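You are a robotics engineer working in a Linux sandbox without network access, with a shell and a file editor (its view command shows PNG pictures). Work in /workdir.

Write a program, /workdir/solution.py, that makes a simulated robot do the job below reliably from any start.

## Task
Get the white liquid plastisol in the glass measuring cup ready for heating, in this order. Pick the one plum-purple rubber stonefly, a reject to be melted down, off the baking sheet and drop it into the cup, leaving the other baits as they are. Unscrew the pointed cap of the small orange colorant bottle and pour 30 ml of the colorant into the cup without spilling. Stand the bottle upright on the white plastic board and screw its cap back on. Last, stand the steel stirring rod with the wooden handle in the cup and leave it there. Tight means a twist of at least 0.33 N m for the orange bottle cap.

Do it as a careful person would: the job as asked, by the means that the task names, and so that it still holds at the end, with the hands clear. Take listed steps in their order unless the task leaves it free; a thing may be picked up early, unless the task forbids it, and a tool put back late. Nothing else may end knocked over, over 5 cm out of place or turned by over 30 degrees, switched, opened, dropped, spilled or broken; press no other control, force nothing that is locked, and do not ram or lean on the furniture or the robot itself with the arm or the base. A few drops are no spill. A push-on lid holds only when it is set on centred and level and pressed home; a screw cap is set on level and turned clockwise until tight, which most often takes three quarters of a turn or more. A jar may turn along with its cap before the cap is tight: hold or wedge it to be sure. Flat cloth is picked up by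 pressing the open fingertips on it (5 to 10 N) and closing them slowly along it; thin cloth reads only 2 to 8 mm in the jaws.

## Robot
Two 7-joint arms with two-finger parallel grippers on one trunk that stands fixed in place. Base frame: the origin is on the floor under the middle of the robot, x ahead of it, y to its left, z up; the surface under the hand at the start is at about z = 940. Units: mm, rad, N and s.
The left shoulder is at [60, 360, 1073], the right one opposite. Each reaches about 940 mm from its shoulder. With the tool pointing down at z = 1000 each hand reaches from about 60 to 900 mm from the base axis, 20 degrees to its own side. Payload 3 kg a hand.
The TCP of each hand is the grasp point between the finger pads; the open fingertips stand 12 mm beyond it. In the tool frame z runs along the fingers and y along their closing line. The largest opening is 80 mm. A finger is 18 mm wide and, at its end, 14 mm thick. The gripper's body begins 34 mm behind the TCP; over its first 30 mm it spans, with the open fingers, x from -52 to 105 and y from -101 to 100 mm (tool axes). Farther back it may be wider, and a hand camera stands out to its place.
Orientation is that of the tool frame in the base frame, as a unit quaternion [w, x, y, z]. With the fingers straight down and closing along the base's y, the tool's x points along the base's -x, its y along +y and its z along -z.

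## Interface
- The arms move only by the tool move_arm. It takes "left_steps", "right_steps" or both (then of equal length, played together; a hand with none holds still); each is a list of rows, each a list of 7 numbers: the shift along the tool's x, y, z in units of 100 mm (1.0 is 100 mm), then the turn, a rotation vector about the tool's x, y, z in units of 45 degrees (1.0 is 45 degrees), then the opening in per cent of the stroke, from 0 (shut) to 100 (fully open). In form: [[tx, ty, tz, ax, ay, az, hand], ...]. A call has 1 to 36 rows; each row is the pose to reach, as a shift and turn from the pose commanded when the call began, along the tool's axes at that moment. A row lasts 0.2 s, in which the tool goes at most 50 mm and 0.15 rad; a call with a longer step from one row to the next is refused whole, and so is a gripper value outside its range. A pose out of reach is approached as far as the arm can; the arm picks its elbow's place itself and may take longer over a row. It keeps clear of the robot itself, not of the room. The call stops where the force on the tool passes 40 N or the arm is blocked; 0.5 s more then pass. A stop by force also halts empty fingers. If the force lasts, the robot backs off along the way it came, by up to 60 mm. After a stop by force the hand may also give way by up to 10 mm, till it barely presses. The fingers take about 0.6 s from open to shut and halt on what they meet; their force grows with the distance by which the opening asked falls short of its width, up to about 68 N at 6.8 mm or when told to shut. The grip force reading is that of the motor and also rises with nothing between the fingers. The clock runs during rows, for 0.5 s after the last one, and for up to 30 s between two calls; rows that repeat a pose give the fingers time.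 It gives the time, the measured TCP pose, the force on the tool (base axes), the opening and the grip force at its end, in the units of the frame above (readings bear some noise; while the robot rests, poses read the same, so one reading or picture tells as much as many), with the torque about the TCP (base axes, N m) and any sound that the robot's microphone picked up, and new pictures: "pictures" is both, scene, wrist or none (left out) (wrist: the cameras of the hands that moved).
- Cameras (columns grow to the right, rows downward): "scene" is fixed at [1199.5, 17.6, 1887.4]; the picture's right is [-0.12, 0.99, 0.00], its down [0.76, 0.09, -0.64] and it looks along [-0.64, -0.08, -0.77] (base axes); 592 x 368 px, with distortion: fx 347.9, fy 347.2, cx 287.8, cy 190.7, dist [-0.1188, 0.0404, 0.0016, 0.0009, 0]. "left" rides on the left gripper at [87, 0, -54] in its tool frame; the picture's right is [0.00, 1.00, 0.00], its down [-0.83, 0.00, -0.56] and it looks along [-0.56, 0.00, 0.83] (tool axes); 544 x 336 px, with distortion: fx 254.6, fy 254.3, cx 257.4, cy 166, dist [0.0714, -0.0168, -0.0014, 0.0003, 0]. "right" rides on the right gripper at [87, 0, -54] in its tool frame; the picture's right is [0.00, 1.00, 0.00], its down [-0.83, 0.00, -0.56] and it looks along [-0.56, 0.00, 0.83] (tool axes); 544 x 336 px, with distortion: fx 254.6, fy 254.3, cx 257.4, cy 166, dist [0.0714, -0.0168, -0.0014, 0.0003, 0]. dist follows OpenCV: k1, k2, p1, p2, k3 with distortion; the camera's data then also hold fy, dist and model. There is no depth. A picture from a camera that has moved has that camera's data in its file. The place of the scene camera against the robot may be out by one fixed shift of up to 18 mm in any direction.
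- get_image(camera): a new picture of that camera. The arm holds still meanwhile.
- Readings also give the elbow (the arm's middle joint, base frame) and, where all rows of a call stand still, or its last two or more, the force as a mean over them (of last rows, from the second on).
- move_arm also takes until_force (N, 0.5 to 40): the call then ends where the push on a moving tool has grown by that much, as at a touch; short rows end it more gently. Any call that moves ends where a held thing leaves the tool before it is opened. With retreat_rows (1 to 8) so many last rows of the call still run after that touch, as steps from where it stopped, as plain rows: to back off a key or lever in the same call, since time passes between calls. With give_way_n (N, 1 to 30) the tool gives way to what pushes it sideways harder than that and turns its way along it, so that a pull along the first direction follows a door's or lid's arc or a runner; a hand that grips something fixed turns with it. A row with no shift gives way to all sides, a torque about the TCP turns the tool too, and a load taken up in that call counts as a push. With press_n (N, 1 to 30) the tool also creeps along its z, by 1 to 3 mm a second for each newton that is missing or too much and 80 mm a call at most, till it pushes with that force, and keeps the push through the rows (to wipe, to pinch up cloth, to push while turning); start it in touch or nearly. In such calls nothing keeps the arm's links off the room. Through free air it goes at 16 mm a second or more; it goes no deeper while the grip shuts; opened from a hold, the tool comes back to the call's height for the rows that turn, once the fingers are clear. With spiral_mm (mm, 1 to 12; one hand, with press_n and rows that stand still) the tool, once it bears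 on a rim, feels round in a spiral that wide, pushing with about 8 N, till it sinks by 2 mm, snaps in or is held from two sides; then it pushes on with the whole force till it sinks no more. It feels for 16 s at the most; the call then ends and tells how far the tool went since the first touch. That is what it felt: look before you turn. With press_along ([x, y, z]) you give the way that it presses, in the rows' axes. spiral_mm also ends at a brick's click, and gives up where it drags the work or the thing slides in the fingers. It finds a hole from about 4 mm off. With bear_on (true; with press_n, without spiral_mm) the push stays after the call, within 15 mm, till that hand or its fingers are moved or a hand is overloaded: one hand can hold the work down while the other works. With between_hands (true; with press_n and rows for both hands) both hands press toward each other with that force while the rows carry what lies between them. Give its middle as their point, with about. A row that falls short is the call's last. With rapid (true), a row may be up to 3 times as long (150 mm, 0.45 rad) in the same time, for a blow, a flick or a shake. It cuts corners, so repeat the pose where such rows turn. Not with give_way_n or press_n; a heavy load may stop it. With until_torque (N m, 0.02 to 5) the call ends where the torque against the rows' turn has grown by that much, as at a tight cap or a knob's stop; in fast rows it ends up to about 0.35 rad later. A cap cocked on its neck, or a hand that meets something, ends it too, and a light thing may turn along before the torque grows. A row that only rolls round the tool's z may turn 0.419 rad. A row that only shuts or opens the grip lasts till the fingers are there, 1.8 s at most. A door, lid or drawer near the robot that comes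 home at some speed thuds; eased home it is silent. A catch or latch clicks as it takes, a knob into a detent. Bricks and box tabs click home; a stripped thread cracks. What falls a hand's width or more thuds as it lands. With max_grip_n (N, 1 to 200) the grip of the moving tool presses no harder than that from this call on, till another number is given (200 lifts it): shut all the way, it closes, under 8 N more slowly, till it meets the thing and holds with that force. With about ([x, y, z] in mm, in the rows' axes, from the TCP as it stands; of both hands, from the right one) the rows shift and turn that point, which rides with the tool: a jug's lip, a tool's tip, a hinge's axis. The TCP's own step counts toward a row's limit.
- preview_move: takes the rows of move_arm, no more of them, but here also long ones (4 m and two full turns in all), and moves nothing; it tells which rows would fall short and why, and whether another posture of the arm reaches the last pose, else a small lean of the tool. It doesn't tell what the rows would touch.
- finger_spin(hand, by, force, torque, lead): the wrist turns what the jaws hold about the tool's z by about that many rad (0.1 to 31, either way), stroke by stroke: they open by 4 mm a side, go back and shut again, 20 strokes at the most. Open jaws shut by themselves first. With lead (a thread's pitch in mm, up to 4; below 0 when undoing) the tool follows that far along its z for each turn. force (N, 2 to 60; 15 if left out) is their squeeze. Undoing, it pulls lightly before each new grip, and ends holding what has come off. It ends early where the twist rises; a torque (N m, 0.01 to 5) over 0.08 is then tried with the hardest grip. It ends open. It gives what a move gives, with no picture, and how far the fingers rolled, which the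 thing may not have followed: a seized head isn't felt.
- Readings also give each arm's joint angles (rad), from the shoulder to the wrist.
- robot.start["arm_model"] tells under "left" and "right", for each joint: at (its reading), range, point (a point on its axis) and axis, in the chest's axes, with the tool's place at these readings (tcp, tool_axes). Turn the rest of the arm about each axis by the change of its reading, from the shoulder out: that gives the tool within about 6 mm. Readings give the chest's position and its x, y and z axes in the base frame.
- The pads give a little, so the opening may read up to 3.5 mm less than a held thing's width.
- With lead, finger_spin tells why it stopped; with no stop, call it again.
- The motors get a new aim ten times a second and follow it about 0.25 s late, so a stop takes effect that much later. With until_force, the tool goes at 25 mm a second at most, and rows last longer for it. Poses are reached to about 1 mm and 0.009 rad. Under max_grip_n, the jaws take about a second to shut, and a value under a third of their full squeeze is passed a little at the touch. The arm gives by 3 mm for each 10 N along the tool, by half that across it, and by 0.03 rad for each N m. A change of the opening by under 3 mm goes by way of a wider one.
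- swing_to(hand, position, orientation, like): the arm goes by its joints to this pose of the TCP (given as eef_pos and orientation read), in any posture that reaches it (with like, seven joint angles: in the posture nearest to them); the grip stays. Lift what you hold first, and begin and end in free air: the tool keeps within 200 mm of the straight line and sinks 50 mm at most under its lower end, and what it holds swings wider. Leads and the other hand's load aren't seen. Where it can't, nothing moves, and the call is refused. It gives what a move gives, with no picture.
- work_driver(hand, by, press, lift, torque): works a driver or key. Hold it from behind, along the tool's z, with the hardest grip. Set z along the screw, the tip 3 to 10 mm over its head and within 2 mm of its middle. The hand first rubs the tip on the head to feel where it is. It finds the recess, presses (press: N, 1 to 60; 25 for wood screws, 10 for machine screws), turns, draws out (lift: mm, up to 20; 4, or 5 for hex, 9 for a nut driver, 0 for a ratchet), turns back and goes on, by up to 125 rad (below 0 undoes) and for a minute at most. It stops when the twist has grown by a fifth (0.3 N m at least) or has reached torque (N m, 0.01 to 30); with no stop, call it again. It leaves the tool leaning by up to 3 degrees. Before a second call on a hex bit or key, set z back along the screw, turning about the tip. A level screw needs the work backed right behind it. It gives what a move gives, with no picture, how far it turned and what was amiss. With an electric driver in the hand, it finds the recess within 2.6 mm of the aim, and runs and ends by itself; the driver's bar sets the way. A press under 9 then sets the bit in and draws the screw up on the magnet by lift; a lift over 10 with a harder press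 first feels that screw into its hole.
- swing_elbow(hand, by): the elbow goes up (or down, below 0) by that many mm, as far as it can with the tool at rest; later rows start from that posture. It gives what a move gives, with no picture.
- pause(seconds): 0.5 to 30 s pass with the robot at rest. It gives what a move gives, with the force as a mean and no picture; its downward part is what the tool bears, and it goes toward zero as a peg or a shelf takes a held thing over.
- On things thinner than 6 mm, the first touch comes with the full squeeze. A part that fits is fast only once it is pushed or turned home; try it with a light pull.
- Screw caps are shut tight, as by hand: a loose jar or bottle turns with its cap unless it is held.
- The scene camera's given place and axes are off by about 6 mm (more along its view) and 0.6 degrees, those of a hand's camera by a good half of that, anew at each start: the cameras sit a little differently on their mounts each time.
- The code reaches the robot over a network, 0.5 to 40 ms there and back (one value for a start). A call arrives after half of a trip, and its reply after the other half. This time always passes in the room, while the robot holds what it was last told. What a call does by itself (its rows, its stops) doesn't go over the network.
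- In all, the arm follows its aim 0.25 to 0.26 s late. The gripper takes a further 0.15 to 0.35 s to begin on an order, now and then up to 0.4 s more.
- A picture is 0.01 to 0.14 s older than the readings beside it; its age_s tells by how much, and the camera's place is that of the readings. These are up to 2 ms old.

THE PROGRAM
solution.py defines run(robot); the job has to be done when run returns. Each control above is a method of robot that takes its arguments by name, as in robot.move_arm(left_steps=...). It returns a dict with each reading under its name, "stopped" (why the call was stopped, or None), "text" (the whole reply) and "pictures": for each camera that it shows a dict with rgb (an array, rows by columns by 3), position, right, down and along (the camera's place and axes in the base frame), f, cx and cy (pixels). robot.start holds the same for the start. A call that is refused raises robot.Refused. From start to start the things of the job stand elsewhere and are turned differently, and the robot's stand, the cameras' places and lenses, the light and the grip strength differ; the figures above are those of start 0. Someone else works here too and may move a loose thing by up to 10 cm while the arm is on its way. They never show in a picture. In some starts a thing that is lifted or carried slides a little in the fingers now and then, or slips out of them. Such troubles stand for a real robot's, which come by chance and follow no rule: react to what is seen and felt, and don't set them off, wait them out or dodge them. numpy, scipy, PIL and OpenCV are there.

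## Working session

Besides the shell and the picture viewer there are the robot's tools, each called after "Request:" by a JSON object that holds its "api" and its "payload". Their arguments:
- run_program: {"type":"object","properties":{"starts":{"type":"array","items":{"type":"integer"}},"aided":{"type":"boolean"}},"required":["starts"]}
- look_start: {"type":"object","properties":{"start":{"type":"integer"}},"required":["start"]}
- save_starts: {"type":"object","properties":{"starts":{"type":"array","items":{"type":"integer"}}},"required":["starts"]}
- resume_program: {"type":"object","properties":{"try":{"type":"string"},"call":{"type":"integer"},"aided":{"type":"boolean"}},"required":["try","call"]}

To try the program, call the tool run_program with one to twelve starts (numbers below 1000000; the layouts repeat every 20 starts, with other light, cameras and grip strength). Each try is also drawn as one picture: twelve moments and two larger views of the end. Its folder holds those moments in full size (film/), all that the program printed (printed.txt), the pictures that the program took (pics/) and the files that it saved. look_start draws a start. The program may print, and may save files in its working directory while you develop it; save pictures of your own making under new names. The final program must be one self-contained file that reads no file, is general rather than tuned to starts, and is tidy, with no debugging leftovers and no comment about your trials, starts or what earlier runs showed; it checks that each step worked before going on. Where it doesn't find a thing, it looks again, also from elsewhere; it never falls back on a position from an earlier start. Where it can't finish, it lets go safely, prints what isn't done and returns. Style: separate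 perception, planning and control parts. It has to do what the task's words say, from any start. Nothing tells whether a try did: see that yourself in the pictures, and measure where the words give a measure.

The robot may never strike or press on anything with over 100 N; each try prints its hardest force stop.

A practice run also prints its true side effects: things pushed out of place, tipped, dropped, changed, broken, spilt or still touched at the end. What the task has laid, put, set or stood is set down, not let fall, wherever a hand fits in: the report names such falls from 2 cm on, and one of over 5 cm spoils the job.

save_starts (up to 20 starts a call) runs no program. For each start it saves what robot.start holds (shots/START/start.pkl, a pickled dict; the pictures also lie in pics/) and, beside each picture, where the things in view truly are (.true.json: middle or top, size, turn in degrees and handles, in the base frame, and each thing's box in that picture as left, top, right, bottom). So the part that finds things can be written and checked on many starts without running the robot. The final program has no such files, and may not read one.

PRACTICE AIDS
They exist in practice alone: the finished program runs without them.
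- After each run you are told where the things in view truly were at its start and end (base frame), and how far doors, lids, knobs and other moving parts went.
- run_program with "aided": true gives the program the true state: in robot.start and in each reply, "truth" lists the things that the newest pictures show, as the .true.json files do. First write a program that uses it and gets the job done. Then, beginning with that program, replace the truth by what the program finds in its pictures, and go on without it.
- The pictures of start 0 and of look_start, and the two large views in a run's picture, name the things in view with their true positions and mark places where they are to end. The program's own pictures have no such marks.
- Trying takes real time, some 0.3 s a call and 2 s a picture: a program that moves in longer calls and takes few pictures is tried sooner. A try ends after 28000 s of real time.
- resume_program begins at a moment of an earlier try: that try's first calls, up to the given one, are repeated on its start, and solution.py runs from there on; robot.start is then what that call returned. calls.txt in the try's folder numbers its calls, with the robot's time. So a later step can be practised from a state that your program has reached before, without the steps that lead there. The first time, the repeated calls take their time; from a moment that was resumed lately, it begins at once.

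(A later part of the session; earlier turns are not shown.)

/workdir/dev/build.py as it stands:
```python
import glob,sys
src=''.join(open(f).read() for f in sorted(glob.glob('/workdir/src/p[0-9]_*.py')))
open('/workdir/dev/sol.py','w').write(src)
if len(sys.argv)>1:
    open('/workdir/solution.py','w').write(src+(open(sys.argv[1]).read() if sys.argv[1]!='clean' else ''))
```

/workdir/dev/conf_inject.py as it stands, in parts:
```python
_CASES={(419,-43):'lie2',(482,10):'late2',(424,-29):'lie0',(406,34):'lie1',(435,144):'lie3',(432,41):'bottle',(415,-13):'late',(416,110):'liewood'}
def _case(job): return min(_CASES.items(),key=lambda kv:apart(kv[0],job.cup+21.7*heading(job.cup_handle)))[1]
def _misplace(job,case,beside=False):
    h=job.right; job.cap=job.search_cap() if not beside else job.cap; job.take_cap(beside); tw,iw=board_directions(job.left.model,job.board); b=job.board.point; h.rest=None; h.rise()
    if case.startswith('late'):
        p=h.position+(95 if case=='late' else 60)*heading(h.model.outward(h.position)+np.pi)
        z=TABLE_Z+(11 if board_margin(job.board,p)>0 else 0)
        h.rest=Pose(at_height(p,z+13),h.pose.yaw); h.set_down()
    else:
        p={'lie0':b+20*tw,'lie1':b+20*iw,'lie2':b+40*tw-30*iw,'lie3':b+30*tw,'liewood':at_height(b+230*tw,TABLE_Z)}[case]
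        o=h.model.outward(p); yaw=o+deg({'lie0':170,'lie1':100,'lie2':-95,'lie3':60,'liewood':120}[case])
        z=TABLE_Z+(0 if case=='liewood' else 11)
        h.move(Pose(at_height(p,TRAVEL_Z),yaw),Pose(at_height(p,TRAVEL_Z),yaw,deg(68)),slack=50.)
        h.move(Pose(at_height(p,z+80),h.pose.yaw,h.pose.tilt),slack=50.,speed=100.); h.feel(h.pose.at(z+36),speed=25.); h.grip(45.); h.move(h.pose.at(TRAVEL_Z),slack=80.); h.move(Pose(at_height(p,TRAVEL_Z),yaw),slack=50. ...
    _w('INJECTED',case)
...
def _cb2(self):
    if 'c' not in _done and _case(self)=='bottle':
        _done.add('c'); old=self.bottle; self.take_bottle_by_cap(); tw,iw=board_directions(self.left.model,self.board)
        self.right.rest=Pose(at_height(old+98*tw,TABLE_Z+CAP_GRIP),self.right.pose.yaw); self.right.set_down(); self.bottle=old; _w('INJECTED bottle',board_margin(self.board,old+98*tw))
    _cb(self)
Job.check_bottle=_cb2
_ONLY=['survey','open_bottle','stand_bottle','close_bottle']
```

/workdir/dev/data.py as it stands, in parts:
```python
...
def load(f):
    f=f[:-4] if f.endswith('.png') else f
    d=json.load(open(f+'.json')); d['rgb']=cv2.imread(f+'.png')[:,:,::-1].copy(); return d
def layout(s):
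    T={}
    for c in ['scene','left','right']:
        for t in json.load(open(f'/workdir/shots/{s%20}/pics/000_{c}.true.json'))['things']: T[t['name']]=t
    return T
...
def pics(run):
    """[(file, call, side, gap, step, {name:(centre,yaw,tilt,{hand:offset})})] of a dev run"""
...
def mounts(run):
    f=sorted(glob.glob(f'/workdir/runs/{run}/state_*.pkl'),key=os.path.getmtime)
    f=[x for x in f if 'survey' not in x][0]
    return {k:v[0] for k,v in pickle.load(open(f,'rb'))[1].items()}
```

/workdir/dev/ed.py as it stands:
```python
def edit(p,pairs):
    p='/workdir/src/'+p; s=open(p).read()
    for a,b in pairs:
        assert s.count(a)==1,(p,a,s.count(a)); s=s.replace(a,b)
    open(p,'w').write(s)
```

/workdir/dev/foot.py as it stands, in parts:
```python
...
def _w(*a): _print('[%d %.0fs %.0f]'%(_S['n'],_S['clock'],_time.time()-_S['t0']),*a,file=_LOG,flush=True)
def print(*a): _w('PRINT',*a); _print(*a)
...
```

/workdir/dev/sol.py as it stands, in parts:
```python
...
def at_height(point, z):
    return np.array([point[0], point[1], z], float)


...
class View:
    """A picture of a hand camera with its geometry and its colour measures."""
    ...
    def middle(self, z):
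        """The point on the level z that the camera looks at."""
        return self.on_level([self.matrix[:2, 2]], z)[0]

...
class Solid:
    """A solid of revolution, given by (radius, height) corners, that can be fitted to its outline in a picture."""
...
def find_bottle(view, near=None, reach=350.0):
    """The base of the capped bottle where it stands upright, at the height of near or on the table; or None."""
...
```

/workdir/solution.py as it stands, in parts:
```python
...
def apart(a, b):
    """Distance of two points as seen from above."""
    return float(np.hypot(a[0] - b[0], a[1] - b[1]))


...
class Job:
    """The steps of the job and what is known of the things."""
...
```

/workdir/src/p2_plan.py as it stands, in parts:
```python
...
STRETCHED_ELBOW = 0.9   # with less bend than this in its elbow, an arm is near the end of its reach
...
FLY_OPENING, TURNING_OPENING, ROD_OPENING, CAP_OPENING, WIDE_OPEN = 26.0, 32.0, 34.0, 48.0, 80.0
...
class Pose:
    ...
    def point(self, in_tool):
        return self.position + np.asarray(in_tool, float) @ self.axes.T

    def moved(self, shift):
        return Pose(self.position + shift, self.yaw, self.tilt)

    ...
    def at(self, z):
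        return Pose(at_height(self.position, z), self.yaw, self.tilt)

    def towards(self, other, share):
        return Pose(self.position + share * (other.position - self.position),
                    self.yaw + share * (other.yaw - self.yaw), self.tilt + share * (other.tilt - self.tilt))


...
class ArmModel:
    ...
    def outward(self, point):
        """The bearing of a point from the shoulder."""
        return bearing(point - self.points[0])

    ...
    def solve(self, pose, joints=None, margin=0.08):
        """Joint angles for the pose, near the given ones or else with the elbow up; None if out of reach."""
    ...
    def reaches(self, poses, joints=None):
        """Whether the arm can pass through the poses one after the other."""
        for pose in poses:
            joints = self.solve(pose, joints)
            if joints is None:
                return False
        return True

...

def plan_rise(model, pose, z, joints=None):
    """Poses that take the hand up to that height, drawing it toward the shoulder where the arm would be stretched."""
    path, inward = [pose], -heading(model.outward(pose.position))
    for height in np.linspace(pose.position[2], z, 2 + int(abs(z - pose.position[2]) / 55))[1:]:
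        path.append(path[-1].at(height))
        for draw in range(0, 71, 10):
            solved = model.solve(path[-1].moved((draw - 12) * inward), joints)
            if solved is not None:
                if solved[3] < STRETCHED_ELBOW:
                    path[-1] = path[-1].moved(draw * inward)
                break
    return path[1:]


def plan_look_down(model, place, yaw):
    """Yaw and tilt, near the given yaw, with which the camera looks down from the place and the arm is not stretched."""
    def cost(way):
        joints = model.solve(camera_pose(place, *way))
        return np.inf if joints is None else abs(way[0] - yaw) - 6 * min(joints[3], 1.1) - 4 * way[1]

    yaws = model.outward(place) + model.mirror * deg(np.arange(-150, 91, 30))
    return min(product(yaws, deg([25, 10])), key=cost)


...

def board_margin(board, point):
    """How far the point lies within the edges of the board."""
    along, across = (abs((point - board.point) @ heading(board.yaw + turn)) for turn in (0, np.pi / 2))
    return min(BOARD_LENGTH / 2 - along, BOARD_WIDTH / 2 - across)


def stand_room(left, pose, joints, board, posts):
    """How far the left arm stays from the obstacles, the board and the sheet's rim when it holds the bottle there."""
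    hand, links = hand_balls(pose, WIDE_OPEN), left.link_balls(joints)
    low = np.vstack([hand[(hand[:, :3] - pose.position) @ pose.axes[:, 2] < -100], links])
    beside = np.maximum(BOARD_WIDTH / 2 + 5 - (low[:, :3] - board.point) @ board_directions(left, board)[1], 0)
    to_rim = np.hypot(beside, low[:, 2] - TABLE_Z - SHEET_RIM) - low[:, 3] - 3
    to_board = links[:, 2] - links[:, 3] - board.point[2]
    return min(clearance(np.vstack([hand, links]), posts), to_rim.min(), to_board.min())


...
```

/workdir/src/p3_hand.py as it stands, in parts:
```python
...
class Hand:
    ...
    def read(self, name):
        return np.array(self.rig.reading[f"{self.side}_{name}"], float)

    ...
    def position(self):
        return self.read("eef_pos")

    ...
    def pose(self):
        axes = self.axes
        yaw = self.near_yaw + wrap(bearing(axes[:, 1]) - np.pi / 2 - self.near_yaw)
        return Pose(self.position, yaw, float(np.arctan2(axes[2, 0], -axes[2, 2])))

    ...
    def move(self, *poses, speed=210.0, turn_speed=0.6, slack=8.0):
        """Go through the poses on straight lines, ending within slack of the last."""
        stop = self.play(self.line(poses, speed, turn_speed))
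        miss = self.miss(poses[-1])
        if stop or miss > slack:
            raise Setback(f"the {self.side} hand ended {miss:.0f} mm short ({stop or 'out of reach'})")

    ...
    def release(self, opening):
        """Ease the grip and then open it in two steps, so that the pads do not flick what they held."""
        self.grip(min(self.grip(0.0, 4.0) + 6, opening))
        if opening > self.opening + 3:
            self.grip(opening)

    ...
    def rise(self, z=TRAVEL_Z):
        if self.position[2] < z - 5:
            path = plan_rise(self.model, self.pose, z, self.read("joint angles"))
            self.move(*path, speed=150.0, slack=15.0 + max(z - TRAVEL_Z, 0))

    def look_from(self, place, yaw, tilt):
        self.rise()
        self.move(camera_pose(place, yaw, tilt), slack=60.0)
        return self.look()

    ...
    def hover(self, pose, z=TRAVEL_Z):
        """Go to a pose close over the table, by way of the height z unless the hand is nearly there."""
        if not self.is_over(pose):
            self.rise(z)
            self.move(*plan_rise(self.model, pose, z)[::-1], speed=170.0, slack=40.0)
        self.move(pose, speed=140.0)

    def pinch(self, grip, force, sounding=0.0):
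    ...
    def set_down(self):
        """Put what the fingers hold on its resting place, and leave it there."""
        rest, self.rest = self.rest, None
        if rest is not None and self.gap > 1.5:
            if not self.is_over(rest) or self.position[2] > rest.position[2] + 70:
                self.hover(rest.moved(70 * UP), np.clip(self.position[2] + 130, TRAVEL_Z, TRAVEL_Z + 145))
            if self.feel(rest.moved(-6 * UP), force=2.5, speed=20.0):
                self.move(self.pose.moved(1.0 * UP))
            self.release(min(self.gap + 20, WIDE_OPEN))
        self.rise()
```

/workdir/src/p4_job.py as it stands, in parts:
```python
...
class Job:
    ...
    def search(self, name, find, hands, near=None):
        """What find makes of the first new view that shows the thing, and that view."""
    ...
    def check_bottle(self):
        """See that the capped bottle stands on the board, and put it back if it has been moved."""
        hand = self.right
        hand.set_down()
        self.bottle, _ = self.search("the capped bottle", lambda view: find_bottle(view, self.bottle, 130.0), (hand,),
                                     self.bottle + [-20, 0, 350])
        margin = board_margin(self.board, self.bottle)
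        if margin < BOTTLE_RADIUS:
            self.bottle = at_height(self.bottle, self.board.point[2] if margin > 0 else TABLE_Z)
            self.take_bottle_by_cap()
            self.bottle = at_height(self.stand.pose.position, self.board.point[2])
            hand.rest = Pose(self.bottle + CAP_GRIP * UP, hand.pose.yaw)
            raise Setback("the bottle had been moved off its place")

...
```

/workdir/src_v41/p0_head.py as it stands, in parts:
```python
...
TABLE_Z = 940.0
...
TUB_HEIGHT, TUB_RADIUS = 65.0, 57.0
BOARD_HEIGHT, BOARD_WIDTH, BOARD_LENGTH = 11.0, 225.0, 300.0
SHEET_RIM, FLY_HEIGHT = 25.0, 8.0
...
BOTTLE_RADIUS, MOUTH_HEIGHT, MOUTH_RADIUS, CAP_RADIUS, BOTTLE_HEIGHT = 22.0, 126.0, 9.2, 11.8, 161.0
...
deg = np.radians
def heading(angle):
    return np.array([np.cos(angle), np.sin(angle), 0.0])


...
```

View /tmp/a.png

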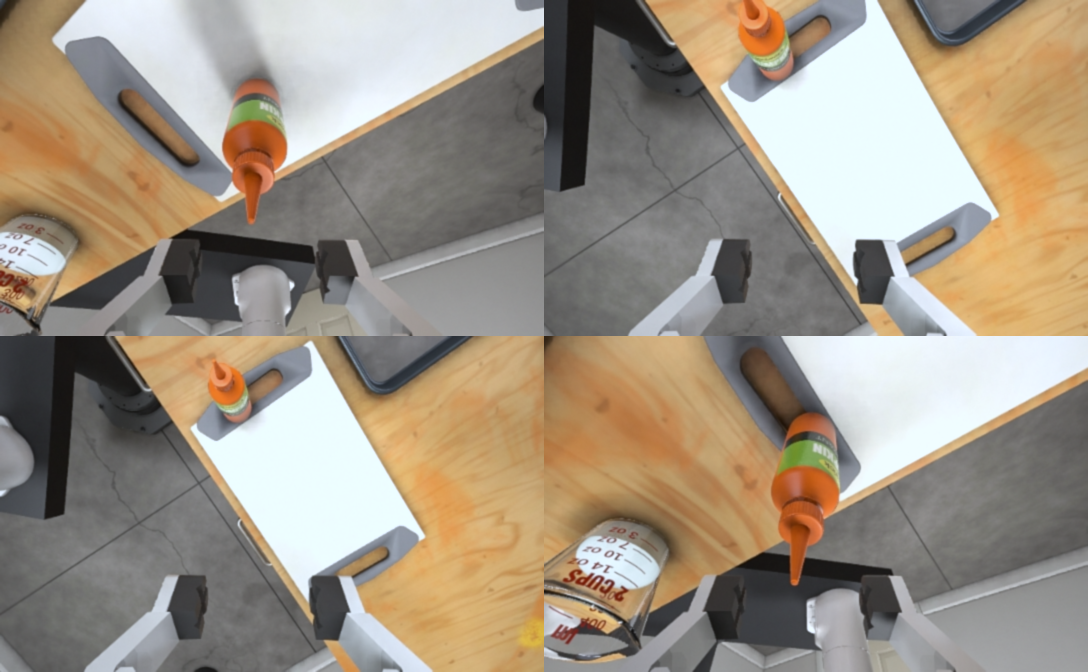

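```bash
cd /workdir; python3 - <<'EOF'
import sys; sys.path.insert(0,'dev')
from data import *
for s in (0,16,17):
    T=layout(s)
    for k in T:
        if 'board' in k: print(T[k])
EOF
cat > /tmp/t3.py <<'EOF'
import sys; sys.path.insert(0,'/workdir/dev')
from sol import *; import sol
from data import *
bg=sol.best_on_grid
def b2(*a):
    r=bg(*a); print('  grid',round(r[1],2),end=''); return r
sol.best_on_grid=b2
ft=Solid.fit
def f2(s,*a):
    r=ft(s,*a); print('  fit',round(r[1],2),end=''); return r
Solid.fit=f2
for run in sorted(os.listdir('/workdir/runs')):
    if run[:3] not in('041','042') or run=='042_start236': continue
    M=mounts(run)
    for f,n,side,gap,step,T in pics(run):
        if side=='right' and step=='close_bottle' and 'bottle' in T and 'cap' in T and T['cap'][0][2]>1080:
            v=View(load(f),gap,M[side]); c=T['bottle'][0]; print(run,n,c,end=''); print(find_bottle(v,at_height(c,c[2]-63),130.) is not None)
EOF
python3 /tmp/t3.py
```

```text
{'name': 'white board', 'top': [778.0, -297.0, 950.0], 'size': [260.0, 190.0], 'yaw': -45.0}
{'name': 'white board', 'top': [742.0, -262.0, 950.0], 'size': [260.0, 190.0], 'yaw': -45.0}
{'name': 'plastic board', 'centre': [742.0, -262.0, 945.0], 'size': [394.0, 225.0, 11.0], 'yaw': -45.0, 'tilt': 0, 'foot_top_z': [940.0, 951.0], 'box': [129, 55, 342, 241]}
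{'name': 'white board', 'top': [743.0, -261.0, 950.0], 'size': [260.0, 190.0], 'yaw': -45.0}
{'name': 'plastic board', 'centre': [743.0, -261.0, 945.0], 'size': [394.0, 225.0, 11.0], 'yaw': -45.0, 'tilt': 0, 'foot_top_z': [940.0, 951.0], 'box': [117, 28, 341, 233]}
041_start221 215 [ 696. -262. 1014.]  grid 0.66  fit 0.16False
041_start221 217 [ 696. -262. 1014.]  grid 0.64  fit 0.02False
041_start221 219 [ 696. -262. 1014.]  grid 0.7  fit 0.54True
041_start226 207 [ 657. -222. 1014.]  grid 0.77  fit 0.06False
041_start226 209 [ 657. -222. 1014.]  grid 0.74  fit 0.0False
041_start226 211 [ 657. -222. 1014.]  grid 0.68  fit 0.56True
041_start228 169 [ 700. -261. 1014.]  grid 0.53  fit 0.17False
041_start228 171 [ 700. -261. 1014.]  grid 0.55  fit 0.08False
041_start228 173 [ 700. -261. 1014.]  grid 0.73  fit 0.53True
041_start231 232 [ 660. -215. 1014.]  grid 0.67  fit 0.11False
041_start231 234 [ 660. -215. 1014.]  grid 0.65  fit 0.0False
041_start231 236 [ 660. -215. 1014.]  grid 0.73  fit 0.54True
041_start234 232 [ 674. -169. 1014.]  grid 0.55  fit 0.06False
041_start234 234 [ 674. -169. 1014.]  grid 0.69  fit 0.08False
041_start234 236 [ 674. -169. 1014.]  grid 0.7  fit 0.52True
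041_start236 168 [ 673. -238. 1014.]  grid 0.7  fit 0.47True
041_start236 171 [ 673. -238. 1014.]  grid 0.83  fit 0.61True
041_start236 188 [ 744. -164. 1014.]  grid 0.48  fit 0.54False
041_start236 190 [ 744. -164. 1014.]  grid 0.44  fit 0.49False
041_start236 192 [ 744. -164. 1014.]  grid 0.79  fit 0.57True
041_start238 222 [ 688. -297. 1014.]  grid 0.49  fit 0.11False
041_start238 224 [ 688. -297. 1014.]  grid 0.49  fit 0.04False
041_start238 226 [ 688. -297. 1014.]  grid 0.67  fit 0.52True
042_start221 171 [ 695. -262. 1014.]  grid 0.65  fit 0.09False
042_start221 173 [ 695. -262. 1014.]  grid 0.63  fit 0.02False
042_start221 175 [ 695. -262. 1014.]  grid 0.72  fit 0.54True
042_start228 161 [ 698. -266. 1014.]  grid 0.62  fit 0.11False
042_start228 163 [ 698. -266. 1014.]  grid 0.57  fit 0.04False
042_start228 165 [ 698. -266. 1014.]  grid 0.72  fit 0.57True
042_start234 156 [ 674. -167. 1014.]  grid 0.56  fit 0.03False
042_start234 158 [ 674. -167. 1014.]  grid 0.64  fit 0.0False
042_start234 160 [ 674. -167. 1014.]  grid 0.69  fit 0.51True
042_start238 146 [ 686. -293. 1014.]  grid 0.49  fit 0.14False
042_start238 148 [ 686. -293. 1014.]  grid 0.53  fit 0.04False
042_start238 150 [ 686. -293. 1014.]  grid 0.68  fit 0.52True
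```

```bash
cd /workdir; grep -n "BOARD_LENGTH\|plan_rise\|board_margin" src/*.py; cat > /tmp/e3.py <<'EOF'
import sys,re; sys.path.insert(0,'/workdir/dev')
from ed import edit
s=open('/workdir/src/p2_plan.py').read()
a=s.index('def plan_rise('); b=s.index('def plan_look_down(')
s=s[:a]+'''def drawn_in(model, pose, joints):
    """The pose, drawn toward the shoulder as far as is needed where the arm would be stretched."""
    inward = -heading(model.outward(pose.position))
    for draw in range(0, 181, 10):
        solved = model.solve(pose.moved((draw - 12) * inward), joints)
        if solved is not None:
            return pose.moved(draw * inward) if solved[3] < STRETCHED_ELBOW else pose
    return pose


def plan_way(model, start, end, joints=None):
    """Poses that lead from start to end, or to as near it as the arm reaches."""
    count = 1 + int(max(np.linalg.norm(end.position - start.position) / 55, abs(end.yaw - start.yaw) / 0.45))
    return [drawn_in(model, start.towards(end, (step + 1) / count), joints) for step in range(count)]


'''+s[b:]
a=s.index('def board_margin('); b=s.index('def stand_room(')
s=s[:a]+'''def is_within(board, point, length, width):
    """Whether the point lies in a rectangle of that size round the board's middle."""
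    along, across = (abs((point - board.point) @ heading(board.yaw + turn)) for turn in (0, np.pi / 2))
    return along < length / 2 and across < width / 2


'''+s[b:]
open('/workdir/src/p2_plan.py','w').write(s)
edit('p0_head.py',[('BOARD_HEIGHT, BOARD_WIDTH, BOARD_LENGTH = 11.0, 225.0, 300.0','BOARD_HEIGHT, BOARD_WIDTH, BOARD_LENGTH, BOARD_WHITE_LENGTH = 11.0, 225.0, 394.0, 300.0')])
edit('p3_hand.py',[('''plan_rise(self.model, self.pose, z, self.read("joint angles"))''','''plan_way(self.model, self.pose, self.pose.at(z), self.read("joint angles"))'''),
('''            self.move(*plan_rise(self.model, pose, z)[::-1], speed=170.0, slack=40.0)
        self.move(pose, speed=140.0)
''','''            self.move(*plan_way(self.model, self.pose, pose.at(z)), slack=40.0)
        self.move(*plan_way(self.model, pose.at(self.position[2]), pose)[:-1], pose, speed=140.0)
'''),
('''        rest, self.rest = self.rest, None
''','''        rest = self.rest
'''),
('''            self.release(min(self.gap + 20, WIDE_OPEN))
        self.rise()''','''            self.release(min(self.gap + 20, WIDE_OPEN))
        self.rest = None
        self.rise()''')])
edit('p4_job.py',[('''        hand = self.right
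        hand.set_down()
        self.bottle, _ = self.search("the capped bottle", lambda view: find_bottle(view, self.bottle, 130.0), (hand,),
                                     self.bottle + [-20, 0, 350])
        margin = board_margin(self.board, self.bottle)
        if margin < BOTTLE_RADIUS:
            self.bottle = at_height(self.bottle, self.board.point[2] if margin > 0 else TABLE_Z)
''','''        def find(view):
            return find_bottle(view, self.bottle, 130.0)

        hand = self.right
        hand.set_down()
        seen = find(hand.look_from(self.bottle + [-160, 0, 320], 0.0, deg(5)))
        if seen is None:
            seen, _ = self.search("the capped bottle", find, (hand,), self.bottle + [-20, 0, 350])
        self.bottle = seen if is_within(self.board, seen, BOARD_LENGTH, BOARD_WIDTH) else at_height(seen, TABLE_Z)
        if not is_within(self.board, seen, BOARD_WHITE_LENGTH - 2 * BOTTLE_RADIUS, BOARD_WIDTH - 2 * BOTTLE_RADIUS):
''')])
EOF
python3 /tmp/e3.py; python3 dev/build.py; python3 dev/names.py | tail -1; grep -n -A8 "feel right True \[ 6[0-9][0-9].*1082\|was blocked" runs/042_start231/log.txt | cut -c1-200 | tail -12; grep -n "move_arm\|swing" runs/042_start231/calls.txt | tail -16 | cut -c1-160
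```

```text
src/p0_head.py:20:BOARD_HEIGHT, BOARD_WIDTH, BOARD_LENGTH = 11.0, 225.0, 300.0
src/p2_plan.py:162:def plan_rise(model, pose, z, joints=None):
src/p2_plan.py:217:def board_margin(board, point):
src/p2_plan.py:220:    return min(BOARD_LENGTH / 2 - along, BOARD_WIDTH / 2 - across)
src/p3_hand.py:160:            path = plan_rise(self.model, self.pose, z, self.read("joint angles"))
src/p3_hand.py:182:            self.move(*plan_rise(self.model, pose, z)[::-1], speed=170.0, slack=40.0)
src/p4_job.py:505:        margin = board_margin(self.board, self.bottle)
lines 1917 longest 125
163:[80 166s 306]   ! move_arm ['the right wrist leant on something, up to 42 N', 'stopped in row 7 (right hand): the arm was blocked (hand on something outside); the commanded pose is now the measure
164-[81 168s 308]   ! move_arm ['the right wrist leant on something, up to 9 N']
165-[81 168s 308]   grip right (0.0, 4.0) 23.6
166-[82 169s 311]   grip right (29.6,) 29.6
167-[83 170s 312]   grip right (48.0,) 47.8
168-[89 186s 335]   ! move_arm ["stopped in row 20 (left hand): the force on the tool changed by as much as was asked; the commanded pose now lies on the row's line, as far along as t"]
169-[89 186s 335]   feel left True [ 657.1 -222.4 1007.5] to end [ 0.44 -0.88  5.5 ] F [-0.1  0.3 -0.2]
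170-[91 188s 343]   grip left (0.0, 4.0) 43.2
171-[92 189s 347]   grip left (49.2,) 49.3
--
173:[96 198s 363] PRINT Not done: standing the bottle on the board; screwing the cap on; standing the rod in the cup. Reason: the right hand was stopped (stopped in row 7 (right hand): the arm was blo
81:81 167.7 s move_arm
82:82 169.1 s move_arm
83:83 170.1 s move_arm
84:84 172.8 s move_arm
85:85 175.4 s swing_to
86:86 176.3 s move_arm
87:87 180.5 s move_arm
88:88 181.6 s move_arm
89:89 186.1 s move_arm
90:90 187.1 s move_arm
91:91 188.3 s move_arm
92:92 189.4 s move_arm
93:93 190.6 s move_arm
94:94 192.5 s move_arm
95:95 194.2 s move_arm
96:96 198.0 s swing_to
```

```bash
cd /workdir; python3 - <<'EOF'
s=open('dev/conf_inject.py').read()
s=s.replace("_CASES={(419,-43):'lie2',(482,10):'late2',(424,-29):'lie0',(406,34):'lie1',(435,144):'lie3',(432,41):'bottle',(415,-13):'late',(416,110):'liewood'}","_CASES={(469,-141):'lie0',(556,-117):'lie1',(548,-40):'bottle',(380,-40):'liewood'}")
s=s.replace("def _case(job): return min(_CASES.items(),key=lambda kv:apart(kv[0],job.cup+21.7*heading(job.cup_handle)))[1]","""_C=['none']
def _case(job): return _C[0]
_sv=Job.survey
def _sv2(self):
    global _ONLY
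    _sv(self)
    for k,v in _CASES.items():
        if apart(k,self.bottle)<4.5: _C[0]=v; _ONLY=['survey','open_bottle','stand_bottle','close_bottle']
    _w('CASE',_C)
Job.survey=_sv2""")
s=s.replace("\n_ONLY=['survey','open_bottle','stand_bottle','close_bottle']\n","\n")
s=s.replace("'liewood':at_height(b+230*tw,TABLE_Z)","'liewood':at_height(b+235*tw-20*iw,TABLE_Z)").replace("'liewood':120}","'liewood':190}")
s=s.replace("old+98*tw","self.board.point+60*tw+142*iw").replace("board_margin(self.board,self.board.point+60*tw+142*iw)","''")
open('dev/conf_inject.py','w').write(s)
EOF
cp dev/conf_inject.py dev/conf.py; python3 dev/build.py dev/foot.py; python3 -c "import os; os.chdir('/tmp'); exec(open('/workdir/solution.py').read())"
```

```text
(no output)
```

Request:
{"api": "run_program", "payload": {"starts": [221,226,231,236,240,242,243,244], "aided": true}}

```text
start 221: the program ran to its end; ended at 334 s after 156 calls; force stops 0; side effects: none; picture: runs/043_start221/film.png
truly, at the start (base frame, mm): plum stonefly middle [704.0, 218.0, 947.0], turned 37.0 degrees; measuring cup middle [424.0, -29.0, 998.0], turned 36.0 degrees; orange colorant bottle middle [469.0, -141.0, 1003.0], turned -59.0 degrees; white board top [743.0, -261.0, 950.0], turned -45.0 degrees; stirring rod middle [374.0, 94.0, 948.0], turned -146.0 degrees; orange bottle cap middle [469.0, -141.0, 1080.0], turned -59.0 degrees; tub lid middle [703.0, 91.0, 999.0], turned -45.0 degrees; plastisol puck middle [703.0, 91.0, 967.0], turned -45.0 degrees; bait tub middle [703.0, 91.0, 974.0], turned -45.0 degrees; baking sheet middle [752.0, 195.0, 952.0], turned -43.0 degrees; black stonefly middle [640.0, 357.0, 947.0], turned 10.0 degrees; brown stonefly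 middle [725.0, 324.0, 947.0], turned 105.0 degrees; brown stonefly middle [701.0, 359.0, 947.0], turned 125.0 degrees; amber grub middle [771.0, 81.0, 949.0]; black stonefly middle [659.0, 393.0, 947.0], turned 5.0 degrees; lime stonefly middle [815.0, 240.0, 948.0]
truly, at the end (base frame, mm): plum stonefly middle [704.0, 218.0, 947.0], turned 37.0 degrees; measuring cup middle [424.0, -29.0, 998.0], turned 36.0 degrees; orange colorant bottle middle [697.0, -263.0, 1014.0], turned -47.0 degrees; white board top [743.0, -261.0, 950.0], turned -45.0 degrees; stirring rod middle [374.0, 94.0, 948.0], turned -146.0 degrees; brown stonefly middle [701.0, 359.0, 947.0], turned 125.0 degrees; brown stonefly middle [725.0, 324.0, 947.0], turned 105.0 degrees
truly, parts that move: hook drawer slides from 0 (shut) to 300 (open) mm: 0 at the start, 0 to 0 on the way, 0 at the end; tool drawer slides from 0 (shut) to 300 (open) mm: 0 at the start, 0 to 0 on the way, 0 at the end
Done.

start 226: the program ran to its end; ended at 344 s after 158 calls; force stops 0; side effects: none; picture: runs/043_start226/film.png
truly, at the start (base frame, mm): plum stonefly middle [704.0, 218.0, 947.0], turned 37.0 degrees; measuring cup middle [406.0, 34.0, 998.0], turned -154.0 degrees; orange colorant bottle middle [556.0, -117.0, 1003.0], turned -140.0 degrees; white board top [742.0, -262.0, 950.0], turned -45.0 degrees; stirring rod middle [314.0, 139.0, 948.0], turned 48.0 degrees; orange bottle cap middle [556.0, -117.0, 1080.0], turned -140.0 degrees; tub lid middle [703.0, 90.0, 999.0], turned -45.0 degrees; plastisol puck middle [703.0, 90.0, 967.0], turned -45.0 degrees; bait tub middle [703.0, 90.0, 974.0], turned -45.0 degrees; baking sheet middle [752.0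, 195.0, 952.0], turned -43.0 degrees; black stonefly middle [640.0, 356.0, 947.0], turned 10.0 degrees; amber grub middle [771.0, 81.0, 949.0]; brown stonefly middle [725.0, 324.0, 947.0], turned 105.0 degrees; brown stonefly middle [701.0, 359.0, 947.0], turned 125.0 degrees; black stonefly middle [659.0, 393.0, 947.0], turned 5.0 degrees; olive grub middle [796.0, 95.0, 949.0], turned -43.0 degrees
truly, at the end (base frame, mm): plum stonefly middle [704.0, 218.0, 947.0], turned 37.0 degrees; measuring cup middle [406.0, 34.0, 998.0], turned -154.0 degrees; orange colorant bottle middle [656.0, -221.0, 1014.0], turned -119.0 degrees; white board top [743.0, -262.0, 950.0], turned -45.0 degrees; stirring rod middle [314.0, 139.0, 948.0], turned 48.0 degrees
truly, parts that move: hook drawer slides from 0 (shut) to 300 (open) mm: 0 at the start, 0 to 0 on the way, 0 at the end; tool drawer slides from 0 (shut) to 300 (open) mm: 0 at the start, 0 to 0 on the way, 0 at the end
Done.

start 231: the program ran to its end; ended at 200 s after 94 calls; force stops 0; side effects: dropper orange/cap on the floor; picture: runs/043_start231/film.png
truly, at the start (base frame, mm): plum stonefly middle [704.0, 218.0, 947.0], turned 37.0 degrees; measuring cup middle [416.0, 110.0, 998.0], turned -142.0 degrees; orange colorant bottle middle [380.0, -40.0, 1003.0], turned 120.0 degrees; white board top [742.0, -262.0, 950.0], turned -45.0 degrees; stirring rod middle [388.0, 251.0, 948.0], turned 39.0 degrees; orange bottle cap middle [380.0, -40.0, 1080.0], turned 120.0 degrees; tub lid middle [703.0, 90.0, 999.0], turned -45.0 degrees
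truly, at the end (base frame, mm): plum stonefly middle [704.0, 218.0, 947.0], turned 37.0 degrees; measuring cup middle [416.0, 110.0, 998.0], turned -142.0 degrees; orange colorant bottle middle [656.0, -223.0, 1014.0], turned 139.0 degrees; white board top [742.0, -262.0, 950.0], turned -45.0 degrees; stirring rod middle [388.0, 251.0, 948.0], turned 39.0 degrees; black stonefly middle [640.0, 356.0, 947.0], turned 10.0 degrees; black stonefly middle [659.0, 393.0, 947.0], turned 5.0 degrees; brown stonefly middle [701.0, 359.0, 947.0], turned 125.0 degrees; brown stonefly middle [725.0, 324.0, 947.0], turned 105.0 degrees
truly, parts that move: hook drawer slides from 0 (shut) to 300 (open) mm: 0 at the start, 0 to 0 on the way, 0 at the end; tool drawer slides from 0 (shut) to 300 (open) mm: 0 at the start, 0 to 0 on the way, 0 at the end
Not done: standing the bottle on the board; screwing the cap on; standing the rod in the cup. Reason: the right hand ended 87 mm short (out of reach).

start 236: the program ran to its end; ended at 318 s after 141 calls; force stops 0; side effects: dropper orange/cap is still touched; picture: runs/043_start236/film.png
truly, at the start (base frame, mm): plum stonefly middle [704.0, 218.0, 947.0], turned 37.0 degrees; measuring cup middle [432.0, 41.0, 998.0], turned -121.0 degrees; orange colorant bottle middle [548.0, -40.0, 1003.0], turned 8.0 degrees; white board top [743.0, -261.0, 950.0], turned -45.0 degrees; stirring rod middle [338.0, 141.0, 948.0], turned 45.0 degrees; orange bottle cap middle [548.0, -40.0, 1080.0], turned 8.0 degrees; plastic board middle [743.0, -261.0, 945.0], turned -45.0 degrees
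truly, at the end (base frame, mm): measuring cup middle [432.0, 41.0, 998.0], turned -121.0 degrees; orange colorant bottle middle [382.0, -561.0, 1202.0], turned 18.0 degrees; white board top [743.0, -261.0, 950.0], turned -45.0 degrees; stirring rod middle [338.0, 141.0, 948.0], turned 45.0 degrees; orange bottle cap middle [382.0, -560.0, 1279.0], turned -70.0 degrees
truly, parts that move: hook drawer slides from 0 (shut) to 300 (open) mm: 0 at the start, 0 to 0 on the way, 0 at the end; tool drawer slides from 0 (shut) to 300 (open) mm: 0 at the start, 0 to 0 on the way, 0 at the end
Trying again: the right hand ended 39 mm short (out of reach).
Trying again: the right hand ended 51 mm short (out of reach).
Trying again: the right hand ended 45 mm short (out of reach).
While letting go: the right hand ended 50 mm short (out of reach).
Not done: screwing the cap on; standing the rod in the cup. Reason: the right hand ended 50 mm short (out of reach).

start 240: the program ran to its end; ended at 428 s after 199 calls; force stops 0; side effects: none; picture: runs/043_start240/film.png
truly, at the start (base frame, mm): plum stonefly middle [739.0, 183.0, 947.0], turned 37.0 degrees; measuring cup middle [469.0, -47.0, 998.0], turned -126.0 degrees; orange colorant bottle middle [546.0, 64.0, 1003.0], turned 126.0 degrees; white board top [778.0, -297.0, 950.0], turned -45.0 degrees; stirring rod middle [374.0, 105.0, 948.0], turned 45.0 degrees; orange bottle cap middle [546.0, 64.0, 1080.0], turned 126.0 degrees; tub lid middle [738.0, 55.0, 999.0], turned -45.0 degrees
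truly, at the end (base frame, mm): measuring cup middle [469.0, -47.0, 998.0], turned -126.0 degrees; orange colorant bottle middle [738.0, -248.0, 1014.0], turned 151.0 degrees; white board top [778.0, -297.0, 950.0], turned -45.0 degrees; stirring rod middle [423.0, -66.0, 1035.0], turned 4.0 degrees; black stonefly middle [675.0, 321.0, 947.0], turned 10.0 degrees; black stonefly middle [695.0, 358.0, 947.0], turned 5.0 degrees; brown stonefly middle [737.0, 324.0, 947.0], turned 125.0 degrees
truly, parts that move: hook drawer slides from 0 (shut) to 300 (open) mm: 0 at the start, 0 to 0 on the way, 0 at the end; tool drawer slides from 0 (shut) to 300 (open) mm: 0 at the start, 0 to 0 on the way, 0 at the end
The level in the cup has risen by 22.2 ml in all.
The level in the cup has risen by 32.8 ml in all.
Trying again: the right hand ended 203 mm short (out of reach).
Done.

start 242: the program ran to its end; ended at 420 s after 196 calls; force stops 0; side effects: none; picture: runs/043_start242/film.png
truly, at the start (base frame, mm): plum stonefly middle [704.0, 218.0, 947.0], turned 37.0 degrees; measuring cup middle [371.0, -8.0, 998.0], turned 136.0 degrees; orange colorant bottle middle [503.0, -105.0, 1003.0], turned 68.0 degrees; white board top [742.0, -262.0, 950.0], turned -45.0 degrees; stirring rod middle [317.0, 143.0, 948.0], turned -115.0 degrees; orange bottle cap middle [503.0, -105.0, 1080.0], turned 68.0 degrees; tub lid middle [703.0, 90.0, 999.0], turned -45.0 degrees; plastisol puck middle [703.0, 90.0, 967.0], turned -45.0 degrees; bait tub middle [703.0, 90.0, 974.0], turned -45.0 degrees; black stonefly middle [640.0, 356.0, 947.0], turned 10.0 degrees
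truly, at the end (base frame, mm): measuring cup middle [371.0, -8.0, 998.0], turned 136.0 degrees; orange colorant bottle middle [674.0, -215.0, 1014.0], turned 89.0 degrees; white board top [742.0, -262.0, 950.0], turned -45.0 degrees; stirring rod middle [333.0, -19.0, 1035.0], turned 45.0 degrees; black stonefly middle [640.0, 357.0, 947.0], turned 10.0 degrees; black stonefly middle [659.0, 393.0, 947.0], turned 5.0 degrees; brown stonefly middle [701.0, 359.0, 947.0], turned 125.0 degrees; brown stonefly middle [725.0, 324.0, 947.0], turned 105.0 degrees
truly, parts that move: hook drawer slides from 0 (shut) to 300 (open) mm: 0 at the start, 0 to 0 on the way, 0 at the end; tool drawer slides from 0 (shut) to 300 (open) mm: 0 at the start, 0 to 0 on the way, 0 at the end
The level in the cup has risen by 20.4 ml in all.
The level in the cup has risen by 30.4 ml in all.
Done.

start 243: the program ran to its end; ended at 418 s after 198 calls; force stops 0; side effects: none; picture: runs/043_start243/film.png
truly, at the start (base frame, mm): plum stonefly middle [739.0, 183.0, 947.0], turned 37.0 degrees; measuring cup middle [546.0, 2.0, 998.0], turned 131.0 degrees; orange colorant bottle middle [440.0, -65.0, 1003.0], turned 45.0 degrees; white board top [778.0, -297.0, 950.0], turned -45.0 degrees; stirring rod middle [408.0, 119.0, 948.0], turned -88.0 degrees; orange bottle cap middle [440.0, -65.0, 1080.0], turned 45.0 degrees
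truly, at the end (base frame, mm): measuring cup middle [546.0, 2.0, 998.0], turned 131.0 degrees; orange colorant bottle middle [684.0, -299.0, 1014.0], turned 72.0 degrees; white board top [778.0, -297.0, 950.0], turned -45.0 degrees; stirring rod middle [517.0, -13.0, 1035.0], turned 66.0 degrees; black stonefly middle [675.0, 321.0, 947.0], turned 10.0 degrees; black stonefly middle [695.0, 357.0, 947.0], turned 5.0 degrees; brown stonefly middle [737.0, 324.0, 947.0], turned 125.0 degrees; orange bottle cap middle [684.0, -299.0, 1091.0], turned -15.0 degrees
truly, parts that move: hook drawer slides from 0 (shut) to 300 (open) mm: 0 at the start, 0 to 0 on the way, 0 at the end; tool drawer slides from 0 (shut) to 300 (open) mm: 0 at the start, 0 to 0 on the way, 0 at the end
The level in the cup has risen by 21.2 ml in all.
The level in the cup has risen by 30.4 ml in all.
Done.

start 244: the program ran to its end; ended at 508 s after 245 calls; force stops 0; side effects: none; picture: runs/043_start244/film.png
truly, at the start (base frame, mm): plum stonefly middle [739.0, 183.0, 947.0], turned 37.0 degrees; measuring cup middle [451.0, 84.0, 998.0], turned 44.0 degrees; orange colorant bottle middle [424.0, -59.0, 1003.0], turned -112.0 degrees; white board top [778.0, -297.0, 950.0], turned -45.0 degrees; stirring rod middle [414.0, 209.0, 948.0], turned 48.0 degrees; orange bottle cap middle [424.0, -59.0, 1080.0], turned -112.0 degrees
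truly, at the end (base frame, mm): plum stonefly middle [739.0, 183.0, 947.0], turned 37.0 degrees; measuring cup middle [451.0, 84.0, 998.0], turned 44.0 degrees; orange colorant bottle middle [424.0, -59.0, 1003.0], turned -112.0 degrees; white board top [778.0, -297.0, 950.0], turned -45.0 degrees; stirring rod middle [414.0, 209.0, 948.0], turned 48.0 degrees; black stonefly middle [675.0, 321.0, 947.0], turned 10.0 degrees; black stonefly middle [695.0, 357.0, 947.0], turned 5.0 degrees; brown stonefly middle [737.0, 324.0, 947.0], turned 125.0 degrees
truly, parts that move: hook drawer slides from 0 (shut) to 300 (open) mm: 0 at the start, 0 to 0 on the way, 0 at the end
Trying again: the stonefly cannot be made out steadily.
Trying again: the stonefly cannot be made out steadily.
Trying again: the stonefly cannot be made out steadily.
Trying again: the stonefly cannot be made out steadily.
Trying again: the stonefly cannot be made out steadily.
Not done: dropping the stonefly into the cup; unscrewing the cap; pouring the colorant; standing the bottle on the board; screwing the cap on; standing the rod in the cup. Reason: the stonefly cannot be made out steadily.
```

```bash
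cd /workdir; awk '/=== step drop/{f=1} f' runs/043_start244/log.txt | sed 's/ | \(cup\|board\|rod\|bottle\|cap\)[^|]*//g' | cut -c1-200 | head -34; grep -n mount runs/043_start244/log.txt; echo; grep -B8 -A8 "Trying again" runs/043_start240/log.txt | sed 's/ | \(cup\|board\|rod\|bottle\)[^|]*//g' | cut -c1-260; grep plan_stand runs/043_start240/log.txt | cut -c1-200; grep -n "cap_rest" runs/043_start240/log.txt | cut -c1-260; echo; grep -n " ! " runs/043_start236/log.txt | tail -8 | cut -c1-220; grep -n "INJ" runs/043_start23[16]/log.txt
```

```text
[21 32s 44] === step drop_fly
[21 32s 44]   find_fly Lying(point=array([738.4 , 180.59, 948.  ]), yaw=-2.4967032004104484)
[23 36s 48]   plan_fly_grip [Pose(position=array([738.4 , 180.59, 957.  ]), yaw=np.float64(-2.3221702752110156), tilt=np.float64(0.0)), 26.0]
[27 43s 56]   pic left gap 26.1 fly [739 183 947] y37 t0 l[ 1.6 -0.5 55.4]| bottle [ 424  -59 1003] y-112 t0| rod [414 209 948] y48 t0
[27 43s 56]   find_fly Lying(point=array([744.65, 191.44, 948.  ]), yaw=-2.488316063736449)
[27 43s 56]   plan_fly_grip [Pose(position=array([744.65, 191.44, 957.  ]), yaw=np.float64(0.6532765898533441), tilt=np.float64(0.0)), 26.0]
[32 54s 67]   pic left gap 26.1 fly [739 183 947] y37 t0 l[ 9.3 -4.2 53. ]| bottle [ 424  -59 1003] y-112 t0| rod [414 209 948] y48 t0
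[32 54s 67]   find_fly Lying(point=array([737.99, 176.36, 948.  ]), yaw=-2.469087663865121)
[32 54s 68]   plan_fly_grip [Pose(position=array([737.99, 176.36, 957.  ]), yaw=np.float64(-2.2945547386656884), tilt=np.float64(0.0)), 26.0]
[37 65s 79]   pic left gap 26.1 fly [739 183 947] y37 t0 l[ 6.6 -3.9 55.9]| bottle [ 424  -59 1003] y-112 t0| rod [414 209 948] y48 t0
[37 65s 79]   find_fly Lying(point=array([744.57, 192.04, 948.  ]), yaw=-2.4723606689348583)
[37 65s 79]   plan_fly_grip [Pose(position=array([744.57, 192.04, 957.  ]), yaw=np.float64(0.6692319846549344), tilt=np.float64(0.0)), 26.0]
[42 76s 89]   pic left gap 26.1 fly [739 183 947] y37 t0 l[10.4 -5.1 55.5]| bottle [ 424  -59 1003] y-112 t0| rod [414 209 948] y48 t0
[42 76s 89]   find_fly Lying(point=array([738.07, 176.7 , 948.  ]), yaw=-2.481903411926668)
[42 76s 90]   plan_fly_grip [Pose(position=array([738.07, 176.7 , 957.  ]), yaw=np.float64(-2.307370486727235), tilt=np.float64(0.0)), 26.0]
[47 87s 102]   pic left gap 26.1 fly [739 183 947] y37 t0 l[ 5.5 -2.4 54.7]| bottle [ 424  -59 1003] y-112 t0| rod [414 209 948] y48 t0
[47 87s 102]   find_fly Lying(point=array([744.3 , 191.68, 948.  ]), yaw=-2.4756996310545576)
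[47 87s 102]   plan_fly_grip [Pose(position=array([744.3 , 191.68, 957.  ]), yaw=np.float64(0.6658930225352355), tilt=np.float64(0.0)), 26.0]
[52 97s 114]   pic left gap 26.1 fly [739 183 947] y37 t0 l[ 9.5 -4.7 54.5]| bottle [ 424  -59 1003] y-112 t0| rod [414 209 948] y48 t0
[52 97s 114]   find_fly Lying(point=array([738.49, 176.87, 948.  ]), yaw=-2.4760503096726225)
[52 97s 114]   plan_fly_grip [Pose(position=array([738.49, 176.87, 957.  ]), yaw=np.float64(-2.3015173844731898), tilt=np.float64(0.0)), 26.0]
[57 108s 125]   pic left gap 26.1 fly [739 183 947] y37 t0 l[ 5.5 -3.7 55.8]| bottle [ 424  -59 1003] y-112 t0| rod [414 209 948] y48 t0
[57 108s 125]   find_fly Lying(point=array([744.36, 191.77, 948.  ]), yaw=-2.487956609666494)
[57 108s 125] PRINT Trying again: the stonefly cannot be made out steadily.
[60 115s 132]   plan_fly_grip [Pose(position=array([744.36, 191.77, 957.  ]), yaw=np.float64(0.6536360439232991), tilt=np.float64(0.0)), 26.0]
[63 121s 138]   pic left gap 26.1 fly [739 183 947] y37 t0 l[10.1 -3.1 54.9]| bottle [ 424  -59 1003] y-112 t0| rod [414 209 948] y48 t0
[63 121s 138]   find_fly Lying(point=array([737.95, 176.47, 948.  ]), yaw=-2.4824620350576474)
[63 121s 138]   plan_fly_grip [Pose(position=array([737.95, 176.47, 957.  ]), yaw=np.float64(-2.3079291098582146), tilt=np.float64(0.0)), 26.0]
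[68 131s 150]   pic left gap 26.1 fly [739 183 947] y37 t0 l[ 5.7 -4.1 54.3]| bottle [ 424  -59 1003] y-112 t0| rod [414 209 948] y48 t0
[68 131s 150]   find_fly Lying(point=array([744.44, 192.14, 948.  ]), yaw=-2.472023200388295)
[68 131s 150]   plan_fly_grip [Pose(position=array([744.44, 192.14, 957.  ]), yaw=np.float64(0.6695694532014977), tilt=np.float64(0.0)), 26.0]
[73 142s 162]   pic left gap 26.1 fly [739 183 947] y37 t0 l[ 8.2 -3.9 55.2]| bottle [ 424  -59 1003] y-112 t0| rod [414 209 948] y48 t0
[73 142s 162]   find_fly Lying(point=array([738.21, 176.51, 948.  ]), yaw=-2.467138058396567)
[73 142s 162]   plan_fly_grip [Pose(position=array([738.21, 176.51, 957.  ]), yaw=np.float64(-2.292605133197134), tilt=np.float64(0.0)), 26.0]
6:[9 13s 18]   find_mount_error [ 0.29 -1.39  4.38 -0.01  0.    0.  ]
11:[19 29s 39]   find_mount_error None

[157 350s 716]   grip left (80.0,) 80.0
[162 362s 731]   pic right gap 48.0 fly [454 -68 950] y43 t0| bottle [ 738 -248 1014] y151 t0| rod [374 105 948] y45 t0 | cap [ 738 -248 1091] y-114 t0
[162 362s 732]   find_bottle None
[164 365s 736]   pic right gap 48.0 fly [454 -68 950] y43 t0| bottle [ 738 -248 1014] y151 t0| rod [374 105 948] y45 t0 | cap [ 738 -248 1091] y-114 t0
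[164 365s 737]   find_bottle None
[166 367s 739]   pic right gap 48.0 fly [454 -68 950] y43 t0| bottle [ 738 -248 1014] y151 t0| rod [374 105 948] y45 t0 | cap [ 738 -248 1091] y-114 t0
[166 367s 739]   find_bottle None
[167 368s 741]   ! move_arm ['right hand out of reach, approached as far as the arm can: row 2 (row 2: the arm is stretched; short by 7.0 mm and 0.122 rad)']
[167 368s 741] PRINT Trying again: the right hand ended 203 mm short (out of reach).
[169 371s 744]   pic right gap 48.0 fly [454 -68 950] y43 t0| bottle [ 738 -248 1014] y151 t0| rod [374 105 948] y45 t0 | cap [ 738 -248 1091] y-114 t0
[169 371s 744]   find_bottle [ 738.63 -247.75  951.  ]
[171 374s 747] === step stand_rod
[171 374s 749]   find_rod Lying(point=array([347.4 ,  78.77, 948.  ]), yaw=0.7853981633974483)
[173 379s 753]   pic left gap 80.0 fly [454 -68 950] y43 t0| bottle [ 738 -248 1014] y151 t0| rod [374 105 948] y45 t0 | cap [ 738 -248 1091] y-114 t0
[173 379s 753]   find_cup [array([458.48, -62.13, 940.  ]), 1.79]
[173 379s 753]   find_cup_handle 0.84
[175 381s 757]   pic left gap 80.0 fly [454 -68 950] y43 t0| bottle [ 738 -248 1014] y151 t0| rod [374 105 948] y45 t0
[54 86s 122]   plan_stand Stand(pose=Pose(position=array([ 735.15, -249.28, 1008.  ]), yaw=np.float64(2.232971759170971), tilt=1.5707963267948966), hand_side=1, balls=array([[ 627.51, -138.56, 1048.64
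157:       [ 735.15, -249.28, 1061.  ,   22.  ]]), cap_rest=Pose(position=array([ 776.16, -346.87,  964.  ]), yaw=np.float64(1.9381975164602752), tilt=0.0))

180:[97 204s 361]   ! move_arm ['the right tool went since the first touch: [-0.3, 2.2, -4.7]', 'stopped in row 3 (right hand): it sank and bears again, or is held from two sides; the commanded pose is now the measured o
183:[102 237s 486]   ! finger_spin ['fingers rolled: 4.625', 'strokes: 4', 'stopped: the twist at the wrist rose to the torque asked for']
195:[125 283s 587]   ! move_arm ['right hand out of reach, approached as far as the arm can: row 4 (row 4: the arm is stretched; short by 17.0 mm and 0.0 rad)']
197:[128 289s 601]   ! move_arm ['right hand out of reach, approached as far as the arm can: row 6 (row 6: the arm is stretched; short by 24.0 mm and 0.0 rad)']
199:[131 294s 614]   ! move_arm ['right hand out of reach, approached as far as the arm can: row 6 (row 6: the arm is stretched; short by 21.0 mm and 0.0 rad)']
201:[134 300s 627]   ! move_arm ['right hand out of reach, approached as far as the arm can: row 6 (row 6: the arm is stretched; short by 26.0 mm and 0.0 rad)']
202:[135 302s 631]   ! move_arm ['right hand out of reach, approached as far as the arm can: row 3 (row 3: the arm is stretched; short by 12.0 mm and 0.0 rad)']
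203:[139 313s 657]   ! move_arm ['right hand out of reach, approached as far as the arm can: row 6 (row 6: the arm is stretched; short by 22.0 mm and 0.0 rad)']
```

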